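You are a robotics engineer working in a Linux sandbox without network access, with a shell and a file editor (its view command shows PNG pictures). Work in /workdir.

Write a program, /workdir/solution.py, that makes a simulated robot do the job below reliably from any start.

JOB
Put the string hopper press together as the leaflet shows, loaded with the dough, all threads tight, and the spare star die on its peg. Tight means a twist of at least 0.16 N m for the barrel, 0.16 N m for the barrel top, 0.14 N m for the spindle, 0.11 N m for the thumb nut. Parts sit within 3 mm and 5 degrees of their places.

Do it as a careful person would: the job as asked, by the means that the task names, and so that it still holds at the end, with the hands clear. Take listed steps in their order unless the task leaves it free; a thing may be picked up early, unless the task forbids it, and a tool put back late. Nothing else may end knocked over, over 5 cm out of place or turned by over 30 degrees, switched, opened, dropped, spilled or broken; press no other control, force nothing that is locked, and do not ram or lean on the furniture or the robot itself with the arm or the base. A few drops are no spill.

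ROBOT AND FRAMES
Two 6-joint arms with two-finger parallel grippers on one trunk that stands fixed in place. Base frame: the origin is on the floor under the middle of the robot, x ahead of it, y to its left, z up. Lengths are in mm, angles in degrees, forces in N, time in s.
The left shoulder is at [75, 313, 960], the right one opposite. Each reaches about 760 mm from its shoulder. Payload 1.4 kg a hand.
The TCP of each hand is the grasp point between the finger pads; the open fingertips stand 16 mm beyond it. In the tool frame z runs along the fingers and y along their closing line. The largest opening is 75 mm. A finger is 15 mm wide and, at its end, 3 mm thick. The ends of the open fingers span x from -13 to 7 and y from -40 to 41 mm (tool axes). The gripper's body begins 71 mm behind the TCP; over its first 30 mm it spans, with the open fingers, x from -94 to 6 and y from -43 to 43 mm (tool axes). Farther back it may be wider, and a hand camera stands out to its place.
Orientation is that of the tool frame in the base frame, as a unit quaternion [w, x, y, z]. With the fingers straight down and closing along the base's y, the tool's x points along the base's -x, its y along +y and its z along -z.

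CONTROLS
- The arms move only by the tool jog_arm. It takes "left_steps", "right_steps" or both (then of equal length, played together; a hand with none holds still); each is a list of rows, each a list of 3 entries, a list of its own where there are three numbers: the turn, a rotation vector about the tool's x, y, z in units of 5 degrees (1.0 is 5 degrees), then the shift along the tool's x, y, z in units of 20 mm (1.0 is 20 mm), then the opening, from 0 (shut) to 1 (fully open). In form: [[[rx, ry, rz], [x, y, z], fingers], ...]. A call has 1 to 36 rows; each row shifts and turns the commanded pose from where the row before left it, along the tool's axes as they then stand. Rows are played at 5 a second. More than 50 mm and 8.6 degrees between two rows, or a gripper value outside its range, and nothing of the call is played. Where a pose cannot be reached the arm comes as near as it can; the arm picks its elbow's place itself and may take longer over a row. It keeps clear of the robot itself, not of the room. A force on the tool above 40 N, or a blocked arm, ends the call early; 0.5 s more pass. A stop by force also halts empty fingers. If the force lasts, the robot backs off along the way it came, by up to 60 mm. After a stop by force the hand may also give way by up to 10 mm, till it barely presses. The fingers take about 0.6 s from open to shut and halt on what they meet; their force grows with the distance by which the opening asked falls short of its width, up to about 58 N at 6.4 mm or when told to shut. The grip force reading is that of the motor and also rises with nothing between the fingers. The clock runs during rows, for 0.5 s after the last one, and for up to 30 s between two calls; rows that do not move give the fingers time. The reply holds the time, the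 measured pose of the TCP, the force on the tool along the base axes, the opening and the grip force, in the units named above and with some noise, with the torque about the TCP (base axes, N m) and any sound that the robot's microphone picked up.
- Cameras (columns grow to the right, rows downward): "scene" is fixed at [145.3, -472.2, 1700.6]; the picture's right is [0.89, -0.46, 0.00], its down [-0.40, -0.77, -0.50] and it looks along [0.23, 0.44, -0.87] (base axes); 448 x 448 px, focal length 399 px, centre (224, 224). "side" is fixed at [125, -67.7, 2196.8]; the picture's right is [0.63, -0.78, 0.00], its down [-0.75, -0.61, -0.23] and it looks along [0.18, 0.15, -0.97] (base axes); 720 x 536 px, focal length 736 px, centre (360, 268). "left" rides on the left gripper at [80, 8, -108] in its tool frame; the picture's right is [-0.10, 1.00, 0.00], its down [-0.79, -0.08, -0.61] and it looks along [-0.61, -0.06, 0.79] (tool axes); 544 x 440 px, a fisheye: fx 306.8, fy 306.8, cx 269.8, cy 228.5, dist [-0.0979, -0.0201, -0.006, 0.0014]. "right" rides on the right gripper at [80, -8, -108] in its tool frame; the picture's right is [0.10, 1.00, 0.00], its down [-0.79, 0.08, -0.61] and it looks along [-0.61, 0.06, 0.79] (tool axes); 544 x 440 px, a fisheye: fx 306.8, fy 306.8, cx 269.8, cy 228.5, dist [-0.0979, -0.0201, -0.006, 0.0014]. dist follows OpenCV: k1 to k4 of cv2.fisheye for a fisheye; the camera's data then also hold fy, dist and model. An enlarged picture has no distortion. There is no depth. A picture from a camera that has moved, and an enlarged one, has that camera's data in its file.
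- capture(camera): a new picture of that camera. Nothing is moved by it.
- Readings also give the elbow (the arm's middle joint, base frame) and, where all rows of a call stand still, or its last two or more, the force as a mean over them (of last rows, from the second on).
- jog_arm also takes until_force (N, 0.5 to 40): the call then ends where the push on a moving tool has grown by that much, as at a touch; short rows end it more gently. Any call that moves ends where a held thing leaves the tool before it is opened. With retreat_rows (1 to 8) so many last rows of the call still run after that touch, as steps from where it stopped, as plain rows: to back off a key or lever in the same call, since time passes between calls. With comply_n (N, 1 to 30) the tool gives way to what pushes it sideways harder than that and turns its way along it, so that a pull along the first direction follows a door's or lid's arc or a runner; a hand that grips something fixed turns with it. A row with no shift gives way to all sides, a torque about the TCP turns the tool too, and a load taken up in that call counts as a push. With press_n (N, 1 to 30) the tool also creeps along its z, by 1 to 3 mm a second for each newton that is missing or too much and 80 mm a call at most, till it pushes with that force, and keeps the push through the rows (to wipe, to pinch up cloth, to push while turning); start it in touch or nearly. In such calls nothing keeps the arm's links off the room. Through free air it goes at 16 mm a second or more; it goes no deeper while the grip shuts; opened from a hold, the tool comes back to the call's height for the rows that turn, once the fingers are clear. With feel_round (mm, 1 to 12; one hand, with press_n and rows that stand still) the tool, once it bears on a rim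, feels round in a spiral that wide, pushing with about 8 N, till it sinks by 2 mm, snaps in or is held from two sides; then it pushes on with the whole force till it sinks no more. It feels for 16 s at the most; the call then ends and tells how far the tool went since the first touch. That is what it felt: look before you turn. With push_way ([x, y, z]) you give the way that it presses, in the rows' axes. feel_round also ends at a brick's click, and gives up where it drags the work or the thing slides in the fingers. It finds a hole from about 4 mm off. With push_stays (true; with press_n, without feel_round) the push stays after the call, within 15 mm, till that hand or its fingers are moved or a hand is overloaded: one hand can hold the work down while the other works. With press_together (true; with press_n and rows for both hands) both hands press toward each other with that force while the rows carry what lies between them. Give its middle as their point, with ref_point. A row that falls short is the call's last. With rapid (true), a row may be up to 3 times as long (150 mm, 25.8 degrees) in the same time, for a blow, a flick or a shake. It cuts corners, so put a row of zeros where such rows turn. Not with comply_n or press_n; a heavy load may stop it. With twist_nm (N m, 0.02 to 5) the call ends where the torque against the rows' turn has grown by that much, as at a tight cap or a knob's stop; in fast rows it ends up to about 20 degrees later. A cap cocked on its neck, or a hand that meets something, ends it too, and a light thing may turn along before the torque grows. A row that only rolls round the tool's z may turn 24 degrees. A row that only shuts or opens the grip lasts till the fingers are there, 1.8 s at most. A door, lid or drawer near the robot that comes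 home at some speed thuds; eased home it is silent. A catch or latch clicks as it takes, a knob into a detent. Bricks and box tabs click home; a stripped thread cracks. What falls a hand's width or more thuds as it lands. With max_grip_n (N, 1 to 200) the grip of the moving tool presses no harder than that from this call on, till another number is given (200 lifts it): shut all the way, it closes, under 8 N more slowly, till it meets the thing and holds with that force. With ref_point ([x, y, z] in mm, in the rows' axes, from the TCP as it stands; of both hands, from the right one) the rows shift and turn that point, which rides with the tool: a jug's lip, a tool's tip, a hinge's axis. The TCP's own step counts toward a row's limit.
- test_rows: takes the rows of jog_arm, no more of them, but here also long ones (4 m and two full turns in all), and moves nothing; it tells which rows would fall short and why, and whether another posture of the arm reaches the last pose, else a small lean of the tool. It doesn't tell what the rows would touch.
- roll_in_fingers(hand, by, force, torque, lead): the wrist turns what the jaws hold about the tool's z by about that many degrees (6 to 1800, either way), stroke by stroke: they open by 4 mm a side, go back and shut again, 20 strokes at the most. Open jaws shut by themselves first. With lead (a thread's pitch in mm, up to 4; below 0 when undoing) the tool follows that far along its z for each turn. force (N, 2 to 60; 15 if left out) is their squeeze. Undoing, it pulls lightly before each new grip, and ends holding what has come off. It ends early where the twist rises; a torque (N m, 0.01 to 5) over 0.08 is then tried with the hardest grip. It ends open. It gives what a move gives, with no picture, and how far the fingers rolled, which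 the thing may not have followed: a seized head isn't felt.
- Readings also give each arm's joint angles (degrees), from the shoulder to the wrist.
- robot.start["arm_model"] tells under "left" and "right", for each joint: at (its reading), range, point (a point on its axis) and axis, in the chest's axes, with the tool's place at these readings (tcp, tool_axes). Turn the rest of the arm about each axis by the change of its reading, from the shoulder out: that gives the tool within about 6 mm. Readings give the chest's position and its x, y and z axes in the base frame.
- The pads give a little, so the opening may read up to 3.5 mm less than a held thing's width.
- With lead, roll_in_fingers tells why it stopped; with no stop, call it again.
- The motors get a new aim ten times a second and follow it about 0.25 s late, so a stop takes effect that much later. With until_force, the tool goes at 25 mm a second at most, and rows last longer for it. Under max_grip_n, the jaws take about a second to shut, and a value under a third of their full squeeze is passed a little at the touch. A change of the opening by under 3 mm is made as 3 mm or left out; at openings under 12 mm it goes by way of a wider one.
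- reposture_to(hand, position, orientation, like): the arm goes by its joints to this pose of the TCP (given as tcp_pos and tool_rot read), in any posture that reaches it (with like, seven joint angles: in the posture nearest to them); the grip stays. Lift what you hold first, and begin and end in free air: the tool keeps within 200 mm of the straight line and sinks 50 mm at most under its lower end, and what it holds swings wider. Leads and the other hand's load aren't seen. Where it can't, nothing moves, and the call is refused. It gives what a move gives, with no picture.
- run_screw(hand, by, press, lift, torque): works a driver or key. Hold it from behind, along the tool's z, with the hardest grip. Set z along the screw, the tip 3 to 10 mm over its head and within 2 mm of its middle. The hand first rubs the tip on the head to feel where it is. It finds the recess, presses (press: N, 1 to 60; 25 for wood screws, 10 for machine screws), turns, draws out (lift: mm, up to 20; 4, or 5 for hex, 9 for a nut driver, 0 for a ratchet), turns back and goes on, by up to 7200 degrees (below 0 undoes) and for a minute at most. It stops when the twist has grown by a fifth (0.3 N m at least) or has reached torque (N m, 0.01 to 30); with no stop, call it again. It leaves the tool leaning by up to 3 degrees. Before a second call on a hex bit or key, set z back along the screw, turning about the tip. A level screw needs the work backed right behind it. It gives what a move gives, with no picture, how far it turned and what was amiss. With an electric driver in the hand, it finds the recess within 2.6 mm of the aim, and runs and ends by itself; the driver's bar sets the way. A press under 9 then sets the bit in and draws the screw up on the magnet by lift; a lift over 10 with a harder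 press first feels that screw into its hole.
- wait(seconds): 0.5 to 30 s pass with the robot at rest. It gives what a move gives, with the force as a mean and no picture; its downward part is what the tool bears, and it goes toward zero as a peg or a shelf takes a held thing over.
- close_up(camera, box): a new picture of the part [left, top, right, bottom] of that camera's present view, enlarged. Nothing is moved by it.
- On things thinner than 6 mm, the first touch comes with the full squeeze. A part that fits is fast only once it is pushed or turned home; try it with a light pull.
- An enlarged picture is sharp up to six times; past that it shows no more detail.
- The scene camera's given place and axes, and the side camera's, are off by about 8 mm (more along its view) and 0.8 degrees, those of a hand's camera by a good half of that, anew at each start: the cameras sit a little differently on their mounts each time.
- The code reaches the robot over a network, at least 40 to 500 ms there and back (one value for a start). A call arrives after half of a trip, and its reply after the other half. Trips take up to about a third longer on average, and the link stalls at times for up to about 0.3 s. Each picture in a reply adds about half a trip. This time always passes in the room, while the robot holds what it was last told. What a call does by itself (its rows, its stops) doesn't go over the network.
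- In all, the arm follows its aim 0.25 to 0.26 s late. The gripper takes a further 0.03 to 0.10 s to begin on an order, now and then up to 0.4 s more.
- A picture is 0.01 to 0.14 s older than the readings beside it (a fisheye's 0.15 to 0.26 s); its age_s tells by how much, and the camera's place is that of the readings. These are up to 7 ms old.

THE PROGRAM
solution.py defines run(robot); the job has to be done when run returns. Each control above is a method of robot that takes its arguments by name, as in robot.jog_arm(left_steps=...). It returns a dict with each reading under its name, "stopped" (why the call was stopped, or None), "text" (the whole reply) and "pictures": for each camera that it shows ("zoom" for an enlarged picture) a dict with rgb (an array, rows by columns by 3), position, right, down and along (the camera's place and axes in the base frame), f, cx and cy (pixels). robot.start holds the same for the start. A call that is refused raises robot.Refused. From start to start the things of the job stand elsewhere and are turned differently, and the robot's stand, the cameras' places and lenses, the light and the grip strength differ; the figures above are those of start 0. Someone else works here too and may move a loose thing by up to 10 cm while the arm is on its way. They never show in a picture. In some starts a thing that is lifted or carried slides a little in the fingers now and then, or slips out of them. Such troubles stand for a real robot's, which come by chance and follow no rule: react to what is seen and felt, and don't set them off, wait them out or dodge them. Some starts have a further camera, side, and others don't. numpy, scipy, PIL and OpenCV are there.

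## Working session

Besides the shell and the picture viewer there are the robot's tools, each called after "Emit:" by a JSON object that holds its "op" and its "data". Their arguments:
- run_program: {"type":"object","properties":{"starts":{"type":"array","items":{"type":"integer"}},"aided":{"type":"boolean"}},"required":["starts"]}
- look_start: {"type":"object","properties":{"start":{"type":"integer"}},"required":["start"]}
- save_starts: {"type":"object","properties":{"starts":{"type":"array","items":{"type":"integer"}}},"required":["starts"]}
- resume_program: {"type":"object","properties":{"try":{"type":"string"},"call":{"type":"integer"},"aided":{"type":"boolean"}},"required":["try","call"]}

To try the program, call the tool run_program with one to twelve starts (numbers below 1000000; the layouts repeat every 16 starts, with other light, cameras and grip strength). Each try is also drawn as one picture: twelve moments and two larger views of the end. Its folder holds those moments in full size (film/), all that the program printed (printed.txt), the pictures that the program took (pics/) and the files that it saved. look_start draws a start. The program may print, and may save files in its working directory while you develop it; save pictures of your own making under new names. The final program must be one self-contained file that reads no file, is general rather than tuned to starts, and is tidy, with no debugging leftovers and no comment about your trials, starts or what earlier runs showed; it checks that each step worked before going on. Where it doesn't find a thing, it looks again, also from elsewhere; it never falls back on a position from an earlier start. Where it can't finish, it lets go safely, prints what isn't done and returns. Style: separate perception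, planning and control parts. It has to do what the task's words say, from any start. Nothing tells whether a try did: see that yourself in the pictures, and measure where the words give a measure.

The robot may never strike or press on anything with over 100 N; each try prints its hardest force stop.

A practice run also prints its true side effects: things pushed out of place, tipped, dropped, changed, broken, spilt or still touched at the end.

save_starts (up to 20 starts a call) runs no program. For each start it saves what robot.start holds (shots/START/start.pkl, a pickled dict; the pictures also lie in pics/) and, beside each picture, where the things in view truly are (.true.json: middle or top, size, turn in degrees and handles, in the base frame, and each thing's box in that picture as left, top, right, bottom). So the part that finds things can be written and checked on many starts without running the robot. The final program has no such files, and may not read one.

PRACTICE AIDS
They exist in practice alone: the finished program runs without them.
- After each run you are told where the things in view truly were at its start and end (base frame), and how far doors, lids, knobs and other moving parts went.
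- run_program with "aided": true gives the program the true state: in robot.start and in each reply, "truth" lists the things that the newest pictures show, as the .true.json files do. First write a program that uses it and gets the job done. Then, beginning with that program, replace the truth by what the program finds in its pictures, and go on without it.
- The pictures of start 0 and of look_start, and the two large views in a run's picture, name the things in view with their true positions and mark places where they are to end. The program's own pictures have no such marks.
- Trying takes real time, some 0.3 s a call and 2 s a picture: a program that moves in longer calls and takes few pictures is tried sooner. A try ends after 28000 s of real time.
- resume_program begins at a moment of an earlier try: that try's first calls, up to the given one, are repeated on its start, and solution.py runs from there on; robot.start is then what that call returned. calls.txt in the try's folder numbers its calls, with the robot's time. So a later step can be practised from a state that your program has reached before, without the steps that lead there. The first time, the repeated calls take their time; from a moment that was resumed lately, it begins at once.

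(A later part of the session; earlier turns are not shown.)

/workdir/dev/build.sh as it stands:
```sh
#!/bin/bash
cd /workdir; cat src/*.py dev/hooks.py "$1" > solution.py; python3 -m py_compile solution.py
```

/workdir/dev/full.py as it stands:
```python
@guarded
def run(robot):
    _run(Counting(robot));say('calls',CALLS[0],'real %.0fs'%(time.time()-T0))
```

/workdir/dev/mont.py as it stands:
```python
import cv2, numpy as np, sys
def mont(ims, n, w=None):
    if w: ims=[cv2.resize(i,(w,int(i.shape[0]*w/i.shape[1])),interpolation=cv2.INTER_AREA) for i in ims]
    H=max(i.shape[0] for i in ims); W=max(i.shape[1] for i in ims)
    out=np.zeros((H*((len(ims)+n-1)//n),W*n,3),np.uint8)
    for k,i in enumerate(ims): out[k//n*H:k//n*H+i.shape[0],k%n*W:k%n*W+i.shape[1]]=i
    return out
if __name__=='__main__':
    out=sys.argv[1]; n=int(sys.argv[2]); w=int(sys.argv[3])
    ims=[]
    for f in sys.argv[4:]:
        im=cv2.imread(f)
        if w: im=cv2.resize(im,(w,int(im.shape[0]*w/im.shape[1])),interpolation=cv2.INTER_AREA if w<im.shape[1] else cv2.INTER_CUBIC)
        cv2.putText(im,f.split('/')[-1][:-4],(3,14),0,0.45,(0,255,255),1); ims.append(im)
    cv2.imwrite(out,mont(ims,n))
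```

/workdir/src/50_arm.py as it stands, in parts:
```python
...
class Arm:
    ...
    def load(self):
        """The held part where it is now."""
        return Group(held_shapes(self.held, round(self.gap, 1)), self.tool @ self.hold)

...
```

```bash
cd /workdir && cat src/32_search.py; cat src/10_geometry.py | sed -n 1,310p
```

```text
# ======================================================================
# Perception: searching a picture for a part
# ======================================================================

WORK_AREA = ((120.0, 800.0), (-560.0, 640.0))       # what the arms can reach of the table
CLOSE = 1.6     # pixels for a millimetre, from which a part's edges alone tell what it is
SURE = 0.5      # the score over which a sighting needs no other to bear it out


def in_work_area(point):
    return all(low < value < high for value, (low, high) in zip(point, WORK_AREA))


def waiting(kind, frame):
    """The part as it waits to be taken."""
    holder = () if has_fallen(frame) else kind.holder
    return Group([*kind.shapes, Group(holder, blank=True)], frame)


def match_colour(view, kind, body, reach=0):
    """Slides the part's silhouette by up to reach pixels to where its colour fills it and ends.

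    Returns a score of at most 1, and the shift.
    """
    patch = () if has_fallen(body.pose) else kind.patch
    shape = view.silhouette(Group(patch or kind.shapes, body.pose))
    left, top, width, height = cv2.boundingRect(shape)
    rim = max(2, int(0.12 * np.sqrt(shape.sum())))
    if not 12 < shape.sum() < 0.5 * shape.size:
        return 0.0, np.zeros(2)
    pad = rim + reach

    def window(image, margin):
        image = cv2.copyMakeBorder(image, pad, pad, pad, pad, cv2.BORDER_CONSTANT, value=0)
        return image[top + pad - margin:top + pad + height + margin,
                     left + pad - margin:left + pad + width + margin].astype(np.float32)

    inner = window(shape, rim)
    brush = cv2.getStructuringElement(cv2.MORPH_ELLIPSE, (2 * rim + 1, 2 * rim + 1))
    outer = cv2.dilate(inner, brush) - inner
    seen = window(1 - view.blind, pad)
    colour = window(view.colour(*kind.colours), pad) * seen
    filled, spilt = (cv2.matchTemplate(colour, mask, cv2.TM_CCORR) / np.maximum(
        cv2.matchTemplate(seen, mask, cv2.TM_CCORR), 0.75 * mask.sum()) for mask in (inner, outer))
    _, score, _, place = cv2.minMaxLoc(filled - spilt)
    return score, np.array(place, float) - reach


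def colour_candidates(view, kind, table, lean=0):
    """Poses at which patches of the part's colour could be the part, the likeliest first."""
    mask = (view.colour(kind.colours[0]) * (1 - view.blind) > 0.5).astype(np.uint8)
    mask = cv2.morphologyEx(mask, cv2.MORPH_CLOSE, np.ones((3, 3)))
    _, _, stats, middles = cv2.connectedComponentsWithStats(mask)
    lying, found = pose(turn=(0, lean, 0)), []
    share = 0.2 if kind.name == STAND.name else 0.5 if lean else 0.7
    core = apply(lying, UP * kind.height * share)       # where the patch's middle lies on it
    level = table + core[2] + (TRAY_FLOOR - footing(kind, lying)[2] if lean else kind.rest)
    period = 360 if lean % 180 else kind.period
    for (_, _, width, height, area), middle in zip(stats[1:], middles[1:]):
        spot = view.on_level(middle, level)[0]
        size = view.scale(spot) * kind.radius
        largest = 3 * size + 60 * view.scale(spot)
        if not in_work_area(spot) or not 0.1 * size < np.sqrt(area) < largest:
            continue
        tried = []
        for yaw in np.arange(0, period, 12) if period > 90 else [0]:
            place = spot
            for reach in (int(max(width / 2, height / 2, size)), 3, 0):
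                frame = upright(*place, yaw) @ shifted(lying, -core)
                if reach:
                    score, shift = match_colour(view, kind, Group([], frame), reach)
                    place = view.on_level(view.project(place) + shift, level)[0]
                if score < 0.2:
                    break
            tried.append((score, frame))
        found += sorted(tried, key=lambda item: -item[0])[:3]
    return [frame for score, frame in sorted(found, key=lambda item: -item[0]) if score > 0.25]


def rate_sighting(view, kind, frame):
    """How well edges and colour bear out that the part is at this pose, from 0 to 1."""
    body = waiting(kind, frame)
    colour = match_colour(view, kind, body, 1)[0]
    if view.scale(body.position) > CLOSE:
        return Outline(view, body, view.screens).support() * ramp(colour, 0, 0.5)
    score = Outline(view, body, view.screens).support(1.2) * colour
    if kind.pierced is not None and not has_fallen(frame):
        middle, beside = (view.sample(view.project(apply(frame, points))).mean(1) for points in (
            [UP * kind.height], [UP * kind.height + 0.6 * kind.grip.width / 2 * heading(angle)
                                 for angle in range(0, 360, 45)]))
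        dark = ramp(np.median(beside) - middle[0], 10, 30)
        score *= 0.5 + 0.5 * (dark if kind.pierced else 1 - dark)
    return max(score, 0)


def search(view, kind, table, upset=False):
    """Poses at which a loose part may be, each after its score. If upset, it may lie anyhow."""
    found, rocking = [], 8 if upset else 0.5
    for lean in (0, *kind.leans) if upset else (0,):
        spread = (15, 15, 5, rocking, rocking, 10 if lean or kind.period > 90 else 0.01)
        frames = colour_candidates(view, kind, table, lean)[:4]
        if lean % 180:      # its colour hardly tells which way round a lying part is
            frames += [turned(frame, UP * 180, footing(kind, frame)) for frame in frames[:2]]
        for frame in frames:
            reach = 20 if view.scale(frame[:3, 3]) > CLOSE else 5
            frame = fit_edges(view, waiting(kind, frame), spread, reach=reach).pose
            found.append((rate_sighting(view, kind, frame) * (0.92 if lean else 1), frame))
    return found


def search_stand(view, kind, table):
    """The score and the pose of the likeliest stand, with the camera's pose known only roughly.

    Its plate is first laid on the outline of the red patch, and then tried both ways round.
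    """
    spread, patch, best = (25, 25, 22, 3.5, 3.5, 10), view.stencil(*kind.colours), (0.0, None)
    half_turn = turned(np.eye(4), UP * 180, np.array([PLATE[0], 0, 0]))
    for frame in colour_candidates(view, kind, table)[:6]:
        plate = Group([kind.shapes[0], Group(kind.shapes[1:], blank=True)], frame)
        for flip in (np.eye(4), half_turn):
            plate.pose = frame = frame @ flip
            for _ in range(2):
                frame = fit_edges(patch, plate, spread, reach=20, start=frame).pose
            seen = fit_edges(view, waiting(kind, plate.pose), spread, reach=10, start=frame).pose
            best = max(best, (rate_sighting(view, kind, seen), seen), key=lambda item: item[0])
            if best[0] > 0.65:
                return best
    return best


@dataclass(eq=False)
class Sighting:
    """A place where a part seems to be."""

    kind: Kind
    pose: np.ndarray
    score: float = 1.0

    @property
    def middle(self):
        return apply(self.pose, UP * self.kind.height / 2)

    def repeats(self, other):
        return self.kind is other.kind and norm(self.middle - other.middle) < 20

    def covers(self, point):
        return waiting(self.kind, self.pose).distance([point])[0] < 5

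    def excludes(self, other):
        """Whether the two cannot both be right."""
        room = max(25, 0.75 * (min(self.kind.radius, 31) + min(other.kind.radius, 31)))
        return (self.kind is other.kind or norm((self.middle - other.middle)[:2]) < room
                or self.covers(other.middle) or other.covers(self.middle))


def best_reading(sightings):
    """The sightings that go together and are the surest as a whole."""
    if not sightings:
        return []
    one = np.eye(len(sightings))
    rivals = [one[i] + one[j] for i, a in enumerate(sightings) for j, b in enumerate(sightings[:i])
              if a.excludes(b)]
    chosen = milp([-sighting.score ** 3 for sighting in sightings], integrality=1,
                  constraints=LinearConstraint([*one, *rivals], ub=1)).x
    return [sighting for sighting, share in zip(sightings, chosen) if share > 0.5]


# ======================================================================
# Geometry
# ======================================================================

UP = np.array([0.0, 0.0, 1.0])


def unit(v):
    v = np.asarray(v, float)
    return v / np.maximum(np.linalg.norm(v, axis=-1, keepdims=True), 1e-12)


def norm(v):
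    return float(np.linalg.norm(v))


def wrap(angle, period=360.0):
    return (angle + period / 2) % period - period / 2


def rotation(vector):
    """Rotation matrix of a rotation vector in degrees."""
    return cv2.Rodrigues(np.radians(np.asarray(vector, float)))[0]


def rotation_vector(matrix):
    return Rotation.from_matrix(matrix[:3, :3]).as_rotvec(degrees=True)


def pose(position=(0, 0, 0), turn=(0, 0, 0)):
    """4 x 4 pose from a position and a rotation matrix or vector."""
    turn = np.asarray(turn, float)
    result = np.eye(4)
    result[:3, :3] = turn if turn.ndim == 2 else rotation(turn)
    result[:3, 3] = position
    return result


def upright(x, y, z, yaw=0.0):
    return pose((x, y, z), (0, 0, yaw))


def inverse(frame):
    return pose(-frame[:3, :3].T @ frame[:3, 3], frame[:3, :3].T)


def apply(frame, points):
    return np.asarray(points, float) @ frame[:3, :3].T + frame[:3, 3]


def shifted(frame, shift):
    return pose(frame[:3, 3] + shift, frame[:3, :3])


def turned(frame, turn, pivot):
    """The frame turned by a rotation vector (base axes) about a point."""
    matrix = rotation(turn)
    return pose(pivot + matrix @ (frame[:3, 3] - pivot), matrix @ frame[:3, :3])


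def nudged(frame, twist):
    """The frame shifted by twist[:3] and turned by twist[3:] about its origin."""
    return pose(frame[:3, 3] + twist[:3], rotation(twist[3:]) @ frame[:3, :3])


def difference(frame, reference):
    """The twist for which nudged(reference, twist) is the frame."""
    return np.r_[frame[:3, 3] - reference[:3, 3],
                 rotation_vector(frame[:3, :3] @ reference[:3, :3].T)]


def carry_twist(origin, point):
    """The matrix that turns a twist about the origin into the same motion told about the point."""
    matrix = np.eye(6)
    matrix[:3, 3:] = np.radians(np.cross(np.eye(3), point - origin)).T
    return matrix


def yaw_of(frame):
    return np.degrees(np.arctan2(frame[1, 0], frame[0, 0]))


def lean_of(frame):
    """Rotation vector that takes the vertical to the frame's z axis."""
    axis = np.cross(UP, frame[:3, 2])
    return unit(axis) * np.degrees(np.arctan2(norm(axis), frame[2, 2]))


def heading(angle):
    return np.array([np.cos(np.radians(angle)), np.sin(np.radians(angle)), 0.0])


def bearing(vector):
    return np.degrees(np.arctan2(vector[1], vector[0]))


def spaced(length, step):
    count = max(1, int(round(length / step)))
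    return (np.arange(count) + 0.5) / count


class Turned:
    """A solid of revolution; its profile (r, z) runs counter-clockwise round the material."""

    def __init__(self, profile, frame=None, plain=()):
        self.profile = np.array(profile, float)
        self.frame = np.eye(4) if frame is None else frame
        self.back = inverse(self.frame)
        self.rims = [p for i, p in enumerate(self.profile) if p[0] > 0 and i not in plain]
        self.walls = [(a, b) for a, b in zip(self.profile, np.roll(self.profile, -1, 0))
                      if a[0] + b[0] > 0]

    def edges(self, eye, step):
        """Points and tangents of the rims and of the outline as seen from the eye."""
        eye = apply(self.back, eye)
        points, tangents = [np.zeros((0, 3))], [np.zeros((0, 3))]
        for r, z in self.rims:
            angle = 2 * np.pi * spaced(2 * np.pi * r, min(step, r))
            cos, sin = np.cos(angle), np.sin(angle)
            points.append(np.c_[r * cos, r * sin, np.full_like(cos, z)])
            tangents.append(np.c_[-sin, cos, 0 * cos])
        for (r0, z0), (r1, z1) in self.walls:
            if z1 - z0 < step:
                continue
            cosine = (r0 + (r0 - r1) * (z0 - eye[2]) / (z1 - z0)) / max(norm(eye[:2]), 1e-6)
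            for side in (-1, 1) if abs(cosine) < 1 else ():
                out = heading(bearing(eye) + side * np.degrees(np.arccos(cosine)))
                a, b = out * r0 + UP * z0, out * r1 + UP * z1
                points.append(a + np.outer(spaced(norm(b - a), step), b - a))
                tangents.append(np.tile(unit(b - a), (len(points[-1]), 1)))
        return apply(self.frame, np.vstack(points)), np.vstack(tangents) @ self.frame[:3, :3].T

    def hides(self, points, eye):
        """Which of the points have this solid between them and the eye."""
        p = apply(self.back, points)
        sight = apply(self.back, eye) - p
        reach = np.linalg.norm(sight, axis=1)
        d = sight / reach[:, None]
        d[np.abs(d[:, 2]) < 1e-9, 2] = 1e-9
        hidden = np.zeros(len(p), bool)
        for (r0, z0), (r1, z1) in self.walls:
            if abs(z1 - z0) < 1e-6:
                t = (z0 - p[:, 2]) / d[:, 2]
                r = np.hypot(p[:, 0] + t * d[:, 0], p[:, 1] + t * d[:, 1])
                hidden |= (t > 0.3) & (t < reach) & (r > min(r0, r1)) & (r < max(r0, r1) - 0.01)
                continue
            slope = (r1 - r0) / (z1 - z0)
            r = r0 - 0.02 * np.sign(z1 - z0) + slope * (p[:, 2] - z0)
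            a = d[:, 0] ** 2 + d[:, 1] ** 2 - (slope * d[:, 2]) ** 2 + 1e-12
            b = p[:, 0] * d[:, 0] + p[:, 1] * d[:, 1] - r * slope * d[:, 2]
            square = b * b - a * (p[:, 0] ** 2 + p[:, 1] ** 2 - r * r)
            for sign in (-1, 1):
                t = (-b + sign * np.sqrt(np.maximum(square, 0))) / a
                z = p[:, 2] + t * d[:, 2]
                hidden |= ((square > 0) & (t > 0.3) & (t < reach)
                           & (z > min(z0, z1)) & (z < max(z0, z1)))
        return hidden

    def distance(self, points):
        """How far the points lie outside the solid (negative inside)."""
        p = apply(self.back, points)
        flat = np.c_[np.hypot(p[:, 0], p[:, 1]), p[:, 2]]
        nearest, inside = np.full(len(p), np.inf), np.zeros(len(p), bool)
        for a, b in self.walls:
            share = np.clip((flat - a) @ (b - a) / ((b - a) @ (b - a)), 0, 1)
            nearest = np.minimum(nearest, np.hypot(*(flat - a - np.outer(share, b - a)).T))
            if a[1] != b[1]:
                share = (flat[:, 1] - a[1]) / (b[1] - a[1])
                inside ^= (((flat[:, 1] >= a[1]) != (flat[:, 1] >= b[1]))
                           & (flat[:, 0] < a[0] + share * (b[0] - a[0])))
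        return np.where(inside, -nearest, nearest)

    def hulls(self):
        """Corners of convex pieces whose pictures together make up the solid's picture."""
        ring = np.array([heading(angle) for angle in range(0, 360, 15)])
        return [apply(self.frame, np.vstack([ring * r + UP * z for r, z in (a, b)]))
                for a, b in self.walls if b[1] > a[1]]


class Block:
    """The convex hull of some corners. Its edges are its outline and its sharp creases.

    seams are heights at which it goes on in another block, without an edge.
    """

    def __init__(self, corners, crease=40.0, seams=()):
        self.corners = np.array(corners, float)
        hull = ConvexHull(self.corners)
        self.planes = hull.equations
        pairs = [(f, g, np.delete(hull.simplices[f], k))
                 for f, row in enumerate(hull.neighbors) for k, g in enumerate(row) if g > f]
        pairs = [pair for pair in pairs
                 if not any((self.corners[pair[2], 2] == z).all() for z in seams)]
        self.faces = np.array([pair[:2] for pair in pairs])
        self.ends = self.corners[np.array([pair[2] for pair in pairs])]
        normals = self.planes[self.faces, :3]
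        self.sharp = (normals[:, 0] * normals[:, 1]).sum(1) < np.cos(np.radians(crease))

    def edges(self, eye, step):
        facing = (self.planes @ np.r_[eye, 1] > 0)[self.faces].sum(1)
        points, tangents = [np.zeros((0, 3))], [np.zeros((0, 3))]
        for a, b in self.ends[(facing == 1) | ((facing == 2) & self.sharp)]:
            if norm(b - a) > 0.4 * step:
                points.append(a + np.outer(spaced(norm(b - a), step), b - a))
                tangents.append(np.tile(unit(b - a), (len(points[-1]), 1)))
        return np.vstack(points), np.vstack(tangents)

    def hides(self, points, eye):
        start = points @ self.planes[:, :3].T + self.planes[:, 3] + 0.05
        rate = (eye - points) @ self.planes[:, :3].T
        t = -start / np.where(np.abs(rate) < 1e-9, 1e-9, rate)
        enter = np.where(rate < 0, t, 0).max(1)
        leave = np.where(rate >= 0, t, 1).min(1)
        return enter < leave

    def distance(self, points):
        return (points @ self.planes[:, :3].T + self.planes[:, 3]).max(1)

    def hulls(self):
        return [self.corners]


class Lines:
    """Edges that belong to no solid of their own: a closed line through some corners."""

    def __init__(self, corners):
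        self.corners = np.array(corners, float)

    def edges(self, eye, step):
        pairs = list(zip(self.corners, np.roll(self.corners, -1, 0)))
        points = [a + np.outer(spaced(norm(b - a), step), b - a) for a, b in pairs]
        tangents = [np.tile(unit(b - a), (len(p), 1)) for (a, b), p in zip(pairs, points)]
        return np.vstack(points), np.vstack(tangents)

    def hides(self, points, eye):
        return np.zeros(len(points), bool)

    def distance(self, points):
        return np.full(len(points), np.inf)

    def hulls(self):
        return []


class Group:
    """Shapes that stand together at some pose. Those of a blank group show no edges."""

    def __init__(self, shapes, frame=None, blank=False):
        self.shapes, self.blank = shapes, blank
        self.pose = np.eye(4) if frame is None else frame.copy()

    @property
    def position(self):
        return self.pose[:3, 3]

    def edges(self, eye, step):
        eye = apply(inverse(self.pose), eye)
        parts = [(np.zeros((0, 3)),) * 2]
        parts += [shape.edges(eye, step) for shape in self.shapes if not self.blank]
        points, tangents = map(np.vstack, zip(*parts))
        return apply(self.pose, points), tangents @ self.pose[:3, :3].T

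    def hides(self, points, eye):
        back = inverse(self.pose)
        points, eye = apply(back, points), apply(back, eye)
        hidden = np.zeros(len(points), bool)
        for shape in self.shapes:
            if not hidden.all():
                hidden[~hidden] = shape.hides(points[~hidden], eye)
        return hidden

    def distance(self, points):
        points = apply(inverse(self.pose), points)
        return np.min([np.full(len(points), np.inf),
                       *(shape.distance(points) for shape in self.shapes)], 0)

    def hulls(self):
        return [apply(self.pose, hull) for shape in self.shapes for hull in shape.hulls()]


def disc(radius, low, high):
    return Turned([(0, low), (radius, low), (radius, high), (0, high)])


def rod(a, b, radius):
    a, b = np.array(a, float), np.array(b, float)
    z = unit(b - a)
    x = unit(np.cross(z, [0.3, 1.0, 0.1]))
    profile = [(0, 0), (radius, 0), (radius, norm(b - a)), (0, norm(b - a))]
    return Turned(profile, pose(a, np.c_[x, np.cross(z, x), z]), plain=(1, 2))


def slab(x, y, z, length, width, radius, pieces=6):
    """Corners of a level rectangle with rounded corners."""
    corners = []
    for quarter, (sx, sy) in enumerate(((1, 1), (-1, 1), (-1, -1), (1, -1))):
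        centre = np.array([x + sx * (length / 2 - radius), y + sy * (width / 2 - radius), z])
        angles = np.linspace(0, 90, pieces + 1) if radius else [0]
        corners += [centre + radius * heading(90 * quarter + a) for a in angles]
    return corners


def box(x, y, z):
    """The block between these ranges along the three axes."""
    return Block([(a, b, c) for a in x for b in y for c in z])
```

```bash
cd /workdir && dev/build.sh dev/full.py && grep -h "fit find_in_seat\|WATCH confirm" runs/081_*/dev.log | awk '/find_in_seat/{s=$5} /WATCH confirm/{print $4,$5,s}' | sort | awk '{k=$1" "($2=="est"?"":$2); a[k]=a[k]" "$3} END{for(k in a) print k":"a[k]}'
```

```text
dough : 0.84 0.84 0.85 0.86 0.86 0.86 0.87 0.87 0.88 0.88 0.94 1.00
barrel : 0.84 0.84 0.85 0.86 0.86 0.86 0.87 0.87 0.88 0.88 0.94 1.00
brass die: 0.95 0.96 0.97 0.97 0.97 0.98 0.99 0.99 0.99 0.99 1.00 1.00
star die: 0.95 0.98 0.99 0.99 0.99 1.00 1.00 1.00 1.00 1.00 1.00 1.00
piston : 0.85 0.86 0.87 0.88 0.94 0.94 0.95 0.95 0.96 0.96 0.98 0.98
thumb nut: 0.92 0.92 0.94 0.95 0.95 0.96 0.96 0.97 0.97 0.98 0.98 0.99
cross handle: 0.95 0.97 0.97 0.98 0.98 0.98 0.98 0.98 0.99 0.99 0.99 1.00
spindle : 0.72 0.76 0.80 0.81 0.82 0.83 0.83 0.83 0.84 0.88 0.89 0.91
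barrel top: 0.87 0.87 0.89 0.89 0.89 0.89 0.90 0.90 0.92 0.93 0.94 0.94
```

Emit:
{"op": "run_program", "data": {"starts": [151,161], "aided": true}}

```text
start 151: the program ran to its end; ended at 1538 s after 768 calls; force stops 0; side effects: none; picture: runs/083_start151/film.png
truly, at the start (base frame, mm): press stand middle [548.0, -3.0, 761.0], turned 130.0 degrees; brass die middle [441.0, 221.0, 735.0], turned -94.0 degrees; star die middle [449.0, 326.0, 735.0], turned -94.0 degrees; dough roll middle [569.0, 316.0, 751.0], turned -94.0 degrees; piston middle [403.0, -216.0, 736.0], turned -89.0 degrees; cross handle middle [479.0, -264.0, 731.0], turned -89.0 degrees; barrel middle [558.0, -213.0, 765.0], turned -89.0 degrees; barrel top middle [588.0, 246.0, 742.0], turned -8.0 degrees; spindle middle [560.0, -318.0, 769.0], turned -89.0 degrees; thumb nut middle [405.0, -321.0, 736.0], turned -89.0 degrees; yellow t-shirt middle [532.0, 600.0, 742.0], its own corners (two of the hem, then the upper outer ends) [[481.0, 576.0, 723.0], [536.0, 606.0, 722.0], [565.0, 538.0, 721.0], [488.0, 715.0, 721.0]], the middle of its top edge [578.0, 635.0, 722.0], 22% lying open; parts tray middle [511.0, 276.0, 727.0], turned -94.0 degrees; parts tray middle [479.0, -274.0, 733.0], turned -89.0 degrees
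truly, at the end (base frame, mm): press stand middle [410.0, -8.0, 761.0], turned 142.0 degrees; brass die middle [390.0, 7.0, 800.0], turned -124.0 degrees; star die middle [459.0, -47.0, 741.0], turned -140.0 degrees; dough roll middle [388.0, 8.0, 829.0], turned -138.0 degrees; piston middle [389.0, 7.0, 868.0], turned -60.0 degrees; cross handle middle [390.0, 7.0, 961.0], turned 177.0 degrees; barrel middle [390.0, 7.0, 831.0], turned 1.0 degrees; barrel top middle [390.0, 7.0, 880.0], turned 11.0 degrees; spindle middle [390.0, 7.0, 927.0], turned -3.0 degrees; thumb nut middle [390.0, 7.0, 974.0], turned -6.0 degrees; parts tray middle [479.0, -274.0, 733.0], turned -89.0 degrees; parts tray middle [511.0, 276.0, 727.0], turned -94.0 degrees; yellow t-shirt middle [532.0, 600.0, 742.0], its own corners (two of the hem, then the upper outer ends) [[481.0, 576.0, 723.0], [536.0, 606.0, 722.0], [565.0, 538.0, 721.0], [488.0, 715.0, 721.0]], the middle of its top edge [578.0, 635.0, 722.0], 22% lying open
The press is together, and the star die is on its peg.
calls 768 real 2077s

start 161: the program ran to its end; ended at 1395 s after 716 calls; force stops 0; side effects: none; picture: runs/083_start161/film.png
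truly, at the start (base frame, mm): press stand middle [513.0, 50.0, 761.0], turned -79.0 degrees; brass die middle [312.0, 243.0, 735.0], turned -87.0 degrees; star die middle [307.0, 348.0, 735.0], turned -87.0 degrees; dough roll middle [386.0, 327.0, 751.0], turned -103.0 degrees; piston middle [303.0, -156.0, 736.0], turned -88.0 degrees; cross handle middle [380.0, -203.0, 731.0], turned -88.0 degrees; barrel middle [457.0, -150.0, 765.0], turned -88.0 degrees; barrel top middle [432.0, 233.0, 742.0], turned 72.0 degrees; spindle middle [462.0, -255.0, 769.0], turned -88.0 degrees; thumb nut middle [307.0, -261.0, 736.0], turned -88.0 degrees; parts tray middle [380.0, -213.0, 733.0], turned -88.0 degrees; parts tray middle [374.0, 306.0, 727.0], turned -87.0 degrees; leaflet middle [720.0, 109.0, 853.0], turned -92.0 degrees
truly, at the end (base frame, mm): press stand middle [322.0, 33.0, 761.0], turned -88.0 degrees; brass die middle [324.0, 8.0, 800.0], turned -123.0 degrees; star die middle [320.0, 97.0, 741.0], turned -46.0 degrees; dough roll middle [325.0, 7.0, 829.0], turned -152.0 degrees; piston middle [324.0, 9.0, 868.0], turned -68.0 degrees; cross handle middle [323.0, 8.0, 961.0], turned -164.0 degrees; barrel middle [323.0, 8.0, 831.0], turned 3.0 degrees; barrel top middle [323.0, 8.0, 880.0], turned 86.0 degrees; spindle middle [323.0, 8.0, 927.0], turned 15.0 degrees; thumb nut middle [323.0, 8.0, 974.0], turned 41.0 degrees; parts tray middle [374.0, 306.0, 727.0], turned -87.0 degrees; parts tray middle [380.0, -213.0, 733.0], turned -88.0 degrees; yellow t-shirt middle [432.0, 650.0, 742.0], its own corners (two of the hem, then the upper outer ends) [[381.0, 627.0, 723.0], [436.0, 656.0, 722.0], [465.0, 588.0, 721.0], [388.0, 765.0, 721.0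]], the middle of its top edge [478.0, 685.0, 722.0], 22% lying open
Attempt 1 to fit the cross handle failed: a move was stopped: stopped in row 34 (right hand): the held thing left the tool; the commanded pose is now the measured one.
Attempt 1 to fit the thumb nut failed: a move was stopped: stopped in row 6 (right hand): the held thing left the tool; the commanded pose is now the measured one.
The press is together, and the star die is on its peg.
calls 716 real 1902s
```

```bash
cd /workdir; grep -n "" runs/083_start151/dev.log | sed -n '/learn_arm/,$p' | grep -v " fit " | sed -n 1,70p | cut -c1-150 | tail -50
```

```text
68:[47] l follow<travel t89 tip [306.9 415.  946.2] lag [-0.39 -1.2   0.93 -0.5  -0.39  0.43] mv [-23.6  -36.61  51.53 -19.45  -0.31   1.24] b [ 0.   
69:[48] r relax<travel t90 tip [ 304.8 -409.1  947.2] lag [ 0.18  0.17  0.23 -0.01  0.1   0.01] mv [-0.18 -0.17 -0.24  0.01 -0.1  -0.01] b [-0.   0.  
70:[49] r follow<travel t94 tip [350.7  -3.3 946.6] lag [ 0.3   0.86 -0.46  0.25 -0.08 -0.24] mv [ 69.11  33.18 -43.35  10.37  -1.39  -2.3 ] b [-0.  0
71:[51] r relax<travel t95 tip [351.8  -3.8 946.7] lag [ 0.15  0.01  0.01  0.09 -0.02 -0.03] mv [-0.15 -0.01 -0.01 -0.09  0.02  0.03] b [ 0.   0.1 -0.
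72:[52] r follow<travel t98 tip [ 450.1 -238.5  953.9] lag [-0.35 -1.17  1.07 -0.58 -0.04 -0.07] mv [-36.2   -3.95   4.95  -0.38   1.19   0.7 ] b [ 0.
73:[53] CLAIMS star die 0.54(6) brass die 0.87(5) barrel 0.70(4) dough 0.59(6) piston 0.82(2) barrel top 0.79(6) spindle 0.68(4) cross handle 0.68(3) 
74:[53] WATCH prepare None  None 
75:[53] CHECKPOINT cp0053_prepare_ 53 real 78s
76:[54] r relax<travel t102 tip [ 450.  -238.3  952.9] lag [-0.04 -0.06 -0.15  0.11 -0.02  0.02] mv [ 0.04  0.06  0.15 -0.11  0.02 -0.02] b [-0.  -0.1
77:[55] r follow<travel t104 tip [ 305.3 -414.7  945.8] lag [-0.35 -0.76  0.51 -0.14 -0.15  0.09] mv [-33.69 -28.17  37.47  -9.64   0.49   1.68] b [-0
78:[56] l relax<travel t106 tip [306.2 414.2 945.8] lag [-0.1   0.08 -0.16 -0.04 -0.01  0.01] mv [ 0.1  -0.08  0.16  0.04  0.01 -0.01] b [-0.  -0.1  0
79:[57] l follow<travel t110 tip [483.6  41.1 824.7] lag [ 0.36  1.36 -1.32 -0.33  0.14 -0.05] mv [ 56.96  44.24 -32.65 -22.08  -0.7    1.17] b [-0. -
81:[59] l follow<slide t113 tip [490.4  35.6 799.2] lag [ 0.26  0.84 -0.42  0.02  0.24 -0.21] mv [ 0.41  3.48 -0.03 -3.81  0.5  -0.48] b [ 0.   0.1 -0
82:[60] l settle<drag_stand t114 tip [490.4  36.1 795.2] lag [ 0.08  0.75  0.5  -0.36  0.08 -0.08] mv [-0.08  0.37  0.27 -0.52 -0.08  0.08] b [ 0.   0
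83:[61] l settle<drag_stand t115 tip [489.1  35.4 793.6] lag [ 0.08  0.61 -0.01 -0.02 -0.06 -0.01] mv [-0.    0.18  0.01  0.02 -0.52 -0.07] b [ 0.   0
84:[62] l relax<settle t116 tip [488.8  36.3 793.6] lag [ 0.04 -0.02  0.06 -0.24 -0.1  -0.03] mv [-0.04  0.02 -0.06  0.24  0.1   0.03] b [ 0.   0.2 -0
85:[63] l set_gap<close t118 tip [489.4  36.8 793.9] lag [ 0.04  0.02  0.05 -0.05 -0.33 -0.01] mv [ 0.01 -0.05  0.01 -0.04  0.22 -0.01] b [ 0.   0.2 -
86:[64] l pull<drag_stand t119 tip [478.4  31.7 793.1] lag [ 3.76 -0.45  2.8  10.31 -7.18  2.33] mv [ 1.11 -2.11  4.16 -2.84  0.18  1.69] b [ 0.   0.2
87:[65] l pull<drag_stand t120 tip [457.4  30.3 792.1] lag [ 3.65 -0.3   2.25 10.37 -8.6   0.6 ] mv [ 2.06 -2.79  5.1  -1.48  2.2   3.18] b [ 0.   0.2
88:[66] l pull<drag_stand t122 tip [436.3  28.1 791.8] lag [ 3.7  -0.53  2.57  8.78 -8.97  0.74] mv [ 1.75 -2.01  3.35  0.15  0.2   0.42] b [ 0.   0.2
89:[67] l pull<drag_stand t124 tip [441.7  31.3 791.9] lag [ 0.48 -0.24  0.37  0.19 -0.56  0.1 ] mv [-0.48  0.24 -0.37 -0.19  0.56 -0.1 ] b [ 0.   0.2
90:[68] l set_gap<drag_stand t126 tip [441.5  31.1 791.9] lag [ 0.48 -0.24  0.37  0.19 -0.49  0.13] mv [ 0.01  0.   -0.   -0.   -0.07 -0.03] b [ 0.   
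91:[69] l follow<slide t128 tip [431.1  38.4 827.9] lag [ 0.27 -1.12  0.41  0.34  0.01  0.29] mv [ 0.03 -5.58  0.59  5.24  0.1   0.  ] b [ 0.   0.1 -0
98:[70] WATCH drag_stand None  None 
99:[71] l relax<travel t131 tip [431.4  38.8 826.6] lag [ 0.08 -0.06 -0.03  0.06  0.01 -0.02] mv [-0.08  0.06  0.03 -0.06 -0.01  0.02] b [ 0.   0.  -0
100:[72] l follow<travel t133 tip [442.4  27.6 824.9] lag [-0.09  0.9   0.65 -0.34 -0.21 -0.22] mv [ -0.57   6.45 -10.84   7.42  -2.68  -4.9 ] b [ 0. 
102:[74] l follow<slide t136 tip [446.1  27.8 800.8] lag [-0.27  0.94  0.64 -0.65 -0.47 -0.28] mv [-0.3   2.78  0.95 -3.45 -0.02 -0.19] b [ 0.   0.1 -
103:[75] l settle<drag_stand t137 tip [446.3  28.4 794.5] lag [-0.16  0.65  0.61 -0.57 -0.2  -0.09] mv [-0.23  0.56  0.52 -1.   -0.39  0.08] b [ 0.   
104:[76] l settle<drag_stand t138 tip [446.9  28.1 793.9] lag [-0.03  0.66  0.01  0.2  -0.1  -0.05] mv [ 0.03  0.09 -0.01 -0.2   0.1  -0.03] b [ 0.   
105:[77] l relax<settle t139 tip [446.8  28.  794.4] lag [ 0.01  0.06  0.01 -0.07  0.08  0.07] mv [-0.01 -0.06 -0.01  0.07 -0.08 -0.07] b [ 0.   0.1  
106:[78] l set_gap<close t141 tip [446.3  27.2 794.2] lag [-0.03  0.05 -0.01 -0.02  0.21 -0.13] mv [ 0.04  0.01  0.02 -0.05 -0.13  0.19] b [ 0.   0.1 
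107:[79] l pull<drag_stand t142 tip [432.5  20.7 792.9] lag [ 3.52 -0.13  1.53  7.36 -8.92  1.73] mv [ 1.92 -1.76  3.35 -1.87  0.5   2.92] b [ 0.   0.
108:[80] l pull<drag_stand t144 tip [419.1  15.1 792.2] lag [ 3.48 -0.02  0.99  8.1  -9.83  0.59] mv [ 1.92 -1.61  3.09 -1.61  1.39  2.31] b [ 0.   0.
109:[81] l pull<drag_stand t145 tip [404.9  10.6 791.9] lag [  3.73  -0.26   1.19   7.74 -10.38   0.37] mv [ 1.68 -1.08  1.84 -0.08  0.52  1.17] b [ 0
110:[82] l pull<drag_stand t146 tip [386.4   4.9 791.9] lag [  3.77  -0.42   1.32   6.66 -10.77   0.1 ] mv [ 2.12 -1.2   2.01  0.21  0.37  1.72] b [ 0
111:[83] l pull<drag_stand t148 tip [390.8   7.2 791.3] lag [ 0.33 -0.07 -0.06  0.51 -0.68  0.02] mv [-0.33  0.07  0.06 -0.51  0.68 -0.02] b [ 0.   0.
112:[84] l set_gap<drag_stand t150 tip [387.4   3.8 791.8] lag [-0.07 -0.06  0.07  0.26 -0.73  0.01] mv [ 0.39 -0.   -0.13  0.25  0.05  0.  ] b [ 0.  
113:[85] l follow<slide t152 tip [378.1  11.4 826.4] lag [ 0.24 -1.45 -0.15  0.    0.    0.34] mv [ 0.11 -4.66 -0.69  6.29  0.1   0.01] b [ 0.   0.1  
115:[86] WATCH drag_stand None  None 
116:[86] WATCH draw_stand_near None  None 
117:[86] CHECKPOINT cp0086_draw_stand_near_ 86 real 123s
118:[87] l relax<travel t155 tip [378.4  12.  825.5] lag [ 0.11 -0.05 -0.02  0.04  0.08  0.03] mv [-0.11  0.05  0.02 -0.04 -0.08 -0.03] b [ 0.  -0.1  
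119:[88] l follow<travel t160 tip [444.9 327.1 760.1] lag [-0.35  0.73  0.58 -0.39 -0.28 -0.32] mv [-47.13  -2.16  21.77 -21.38  -2.92  -8.38] b [ 0. 
121:[90] l follow<slide t162 tip [444.4 328.  730. ] lag [-0.41  0.8   0.22 -0.29 -0.36 -0.36] mv [-0.13  4.47  1.12 -5.47 -0.03 -0.1 ] b [-0. -0.  0.
122:[91] l settle<take t164 tip [444.5 327.9 730.3] lag [-0.07  0.03  0.04 -0.07  0.5  -0.11] mv [ 0.07 -0.03 -0.04  0.07  0.22  0.11] b [-0.  0. -0. 
123:[92] l settle<take t165 tip [444.2 329.  729.6] lag [-0.07  0.   -0.13  0.2   0.34 -0.06] mv [-0.    0.03  0.17 -0.27  0.39 -0.05] b [-0.  0. -0. 
124:[93] l relax<settle t166 tip [444.  329.  729.7] lag [ 0.04  0.03 -0.01 -0.06  0.07  0.05] mv [-0.04 -0.03  0.01  0.06 -0.07 -0.05] b [-0.   0.  -
126:[95] l set_gap<close t169 tip [444.  328.8 729.7] lag [ 0.02  0.03 -0.01 -0.06  0.07 -0.03] mv [ 0.02 -0.    0.    0.    0.    0.08] b [-0.   0.  
127:[96] l follow<slide t171 tip [440.4 328.  745.2] lag [-0.09 -1.1  -0.24 -0.24  0.    0.  ] mv [ 0.07 -2.37 -0.77  4.02 -0.   -0.02] b [-0.   0.  -
128:[96] WATCH take star die  off [-15. 373.] z 29 yaw 124 tilt 1 stand [390.   7.] 142 
```

```bash
cd /workdir/runs/082_start151/pics && ls | grep png | sort -n | tr '\n' ' '; python3 /workdir/dev/mont.py /workdir/dev/m.png 5 280 $(ls | grep png | sort -n | awk -F_ '$1>=50' | head -25)
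```

```text
000_left.png 000_right.png 000_scene.png 000_side.png 006_zoom.png 007_right.png 009_zoom.png 013_zoom.png 017_zoom.png 021_zoom.png 025_zoom.png 032_zoom.png 033_left.png 034_zoom.png 038_zoom.png 042_zoom.png 046_zoom.png 050_zoom.png 053_left.png 057_left.png 064_right.png 067_right.png 074_zoom.png 093_zoom.png 097_zoom.png 099_zoom.png 105_zoom.png 106_left.png 132_zoom.png 134_zoom.png 140_zoom.png 175_zoom.png 179_zoom.png 185_zoom.png 191_zoom.png 209_zoom.png 227_zoom.png 229_zoom.png 247_zoom.png 265_zoom.png 267_zoom.png 
```

View /workdir/dev/m.png

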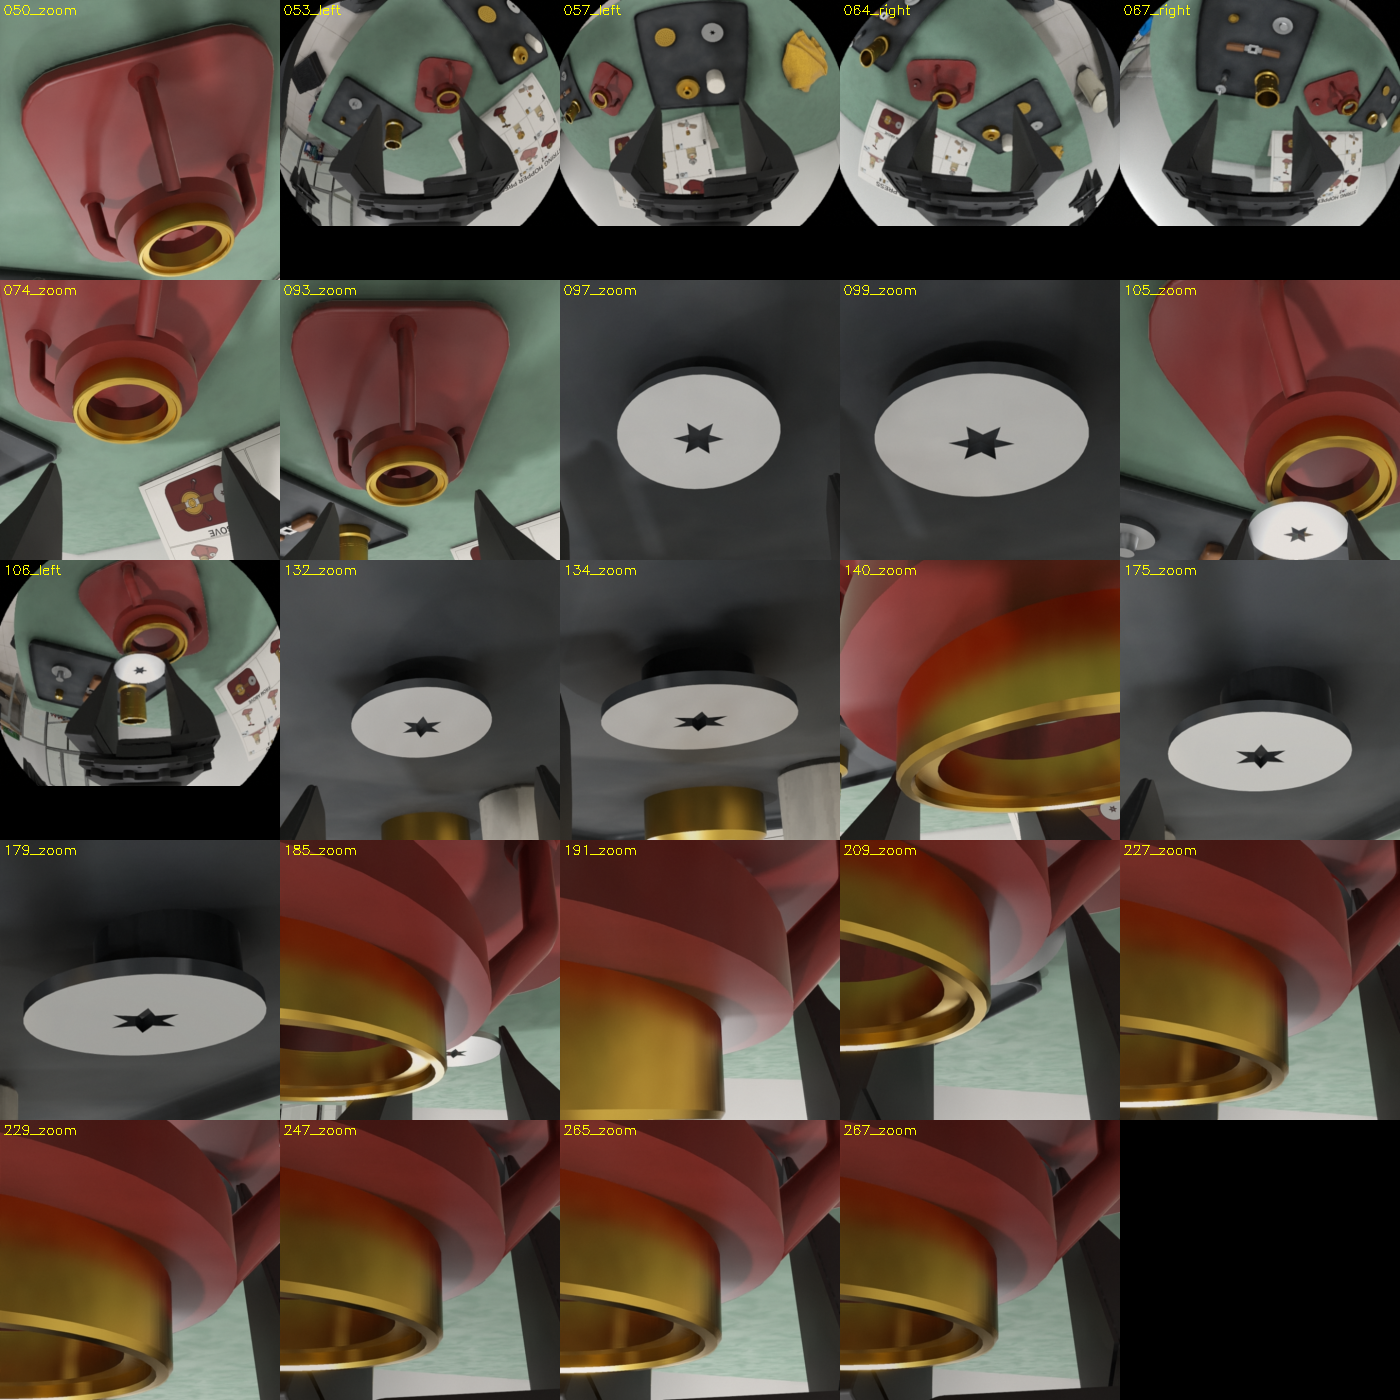

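```bash
cd /workdir && for n in 074 093; do python3 -c "
import json;d=json.load(open('runs/082_start151/pics/${n}_zoom.json'));print({k:d[k] for k in ('position','along','f')})"; done
cat > solution.py <<'P'
def run(robot):
    s=robot.start
    for k in ('clock','left_tcp_pos','left_finger_gap','left_grip_force','left_contact_force','left_joint angles'): print(k,s.get(k))
P
```

```text
{'position': [427.3, 95.8, 897.1], 'along': [0.7451, -0.5685, -0.3487], 'f': 615.6}
{'position': [276.0, 83.5, 898.8], 'along': [0.7354, -0.5586, -0.3835], 'f': 522.8}
```

Emit:
{"op": "resume_program", "data": {"try": "082_start151", "call": 69, "aided": true}}

```text
start 151: the program ran to its end; ended at 122 s after 0 calls; force stops 0; side effects: press stand is still touched; picture: runs/084_start151/film.png
truly, at the start (base frame, mm): press stand middle [548.0, -3.0, 761.0], turned 130.0 degrees; brass die middle [441.0, 221.0, 735.0], turned -94.0 degrees; star die middle [449.0, 326.0, 735.0], turned -94.0 degrees; dough roll middle [569.0, 316.0, 751.0], turned -94.0 degrees; piston middle [403.0, -216.0, 736.0], turned -89.0 degrees; cross handle middle [479.0, -264.0, 731.0], turned -89.0 degrees; barrel middle [558.0, -213.0, 765.0], turned -89.0 degrees; barrel top middle [588.0, 246.0, 742.0], turned -8.0 degrees; spindle middle [560.0, -318.0, 769.0], turned -89.0 degrees; thumb nut middle [405.0, -321.0, 736.0], turned -89.0 degrees; yellow t-shirt middle [532.0, 600.0, 742.0], its own corners (two of the hem, then the upper outer ends) [[481.0, 576.0, 723.0], [536.0, 606.0, 722.0], [565.0, 538.0, 721.0], [488.0, 715.0, 721.0]], the middle of its top edge [578.0, 635.0, 722.0], 22% lying open; parts tray middle [511.0, 276.0, 727.0], turned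 -94.0 degrees; parts tray middle [479.0, -274.0, 733.0], turned -89.0 degrees
truly, at the end (base frame, mm): press stand middle [422.0, -13.0, 761.0], turned 142.0 degrees; brass die middle [441.0, 221.0, 735.0], turned -94.0 degrees; star die middle [449.0, 326.0, 735.0], turned -94.0 degrees; dough roll middle [569.0, 316.0, 751.0], turned -94.0 degrees; piston middle [403.0, -216.0, 736.0], turned -89.0 degrees; cross handle middle [479.0, -264.0, 731.0], turned -89.0 degrees; barrel middle [558.0, -213.0, 765.0], turned -89.0 degrees; barrel top middle [588.0, 246.0, 742.0], turned -8.0 degrees; spindle middle [560.0, -318.0, 769.0], turned -89.0 degrees; thumb nut middle [405.0, -321.0, 736.0], turned -89.0 degrees; parts tray middle [511.0, 276.0, 727.0], turned -94.0 degrees; parts tray middle [479.0, -274.0, 733.0], turned -89.0 degrees; leaflet middle [820.0, 85.0, 853.0], turned -80.0 degrees
clock 121.8
left_tcp_pos [388.7, -3.5, 811.0]
left_finger_gap 53.5
left_grip_force 51.2
left_contact_force [14.1, -0.3, 0.8]
left_joint angles [43.3, 31.6, 0.0, 106.9, 11.7, 93.9, 9.1]
```

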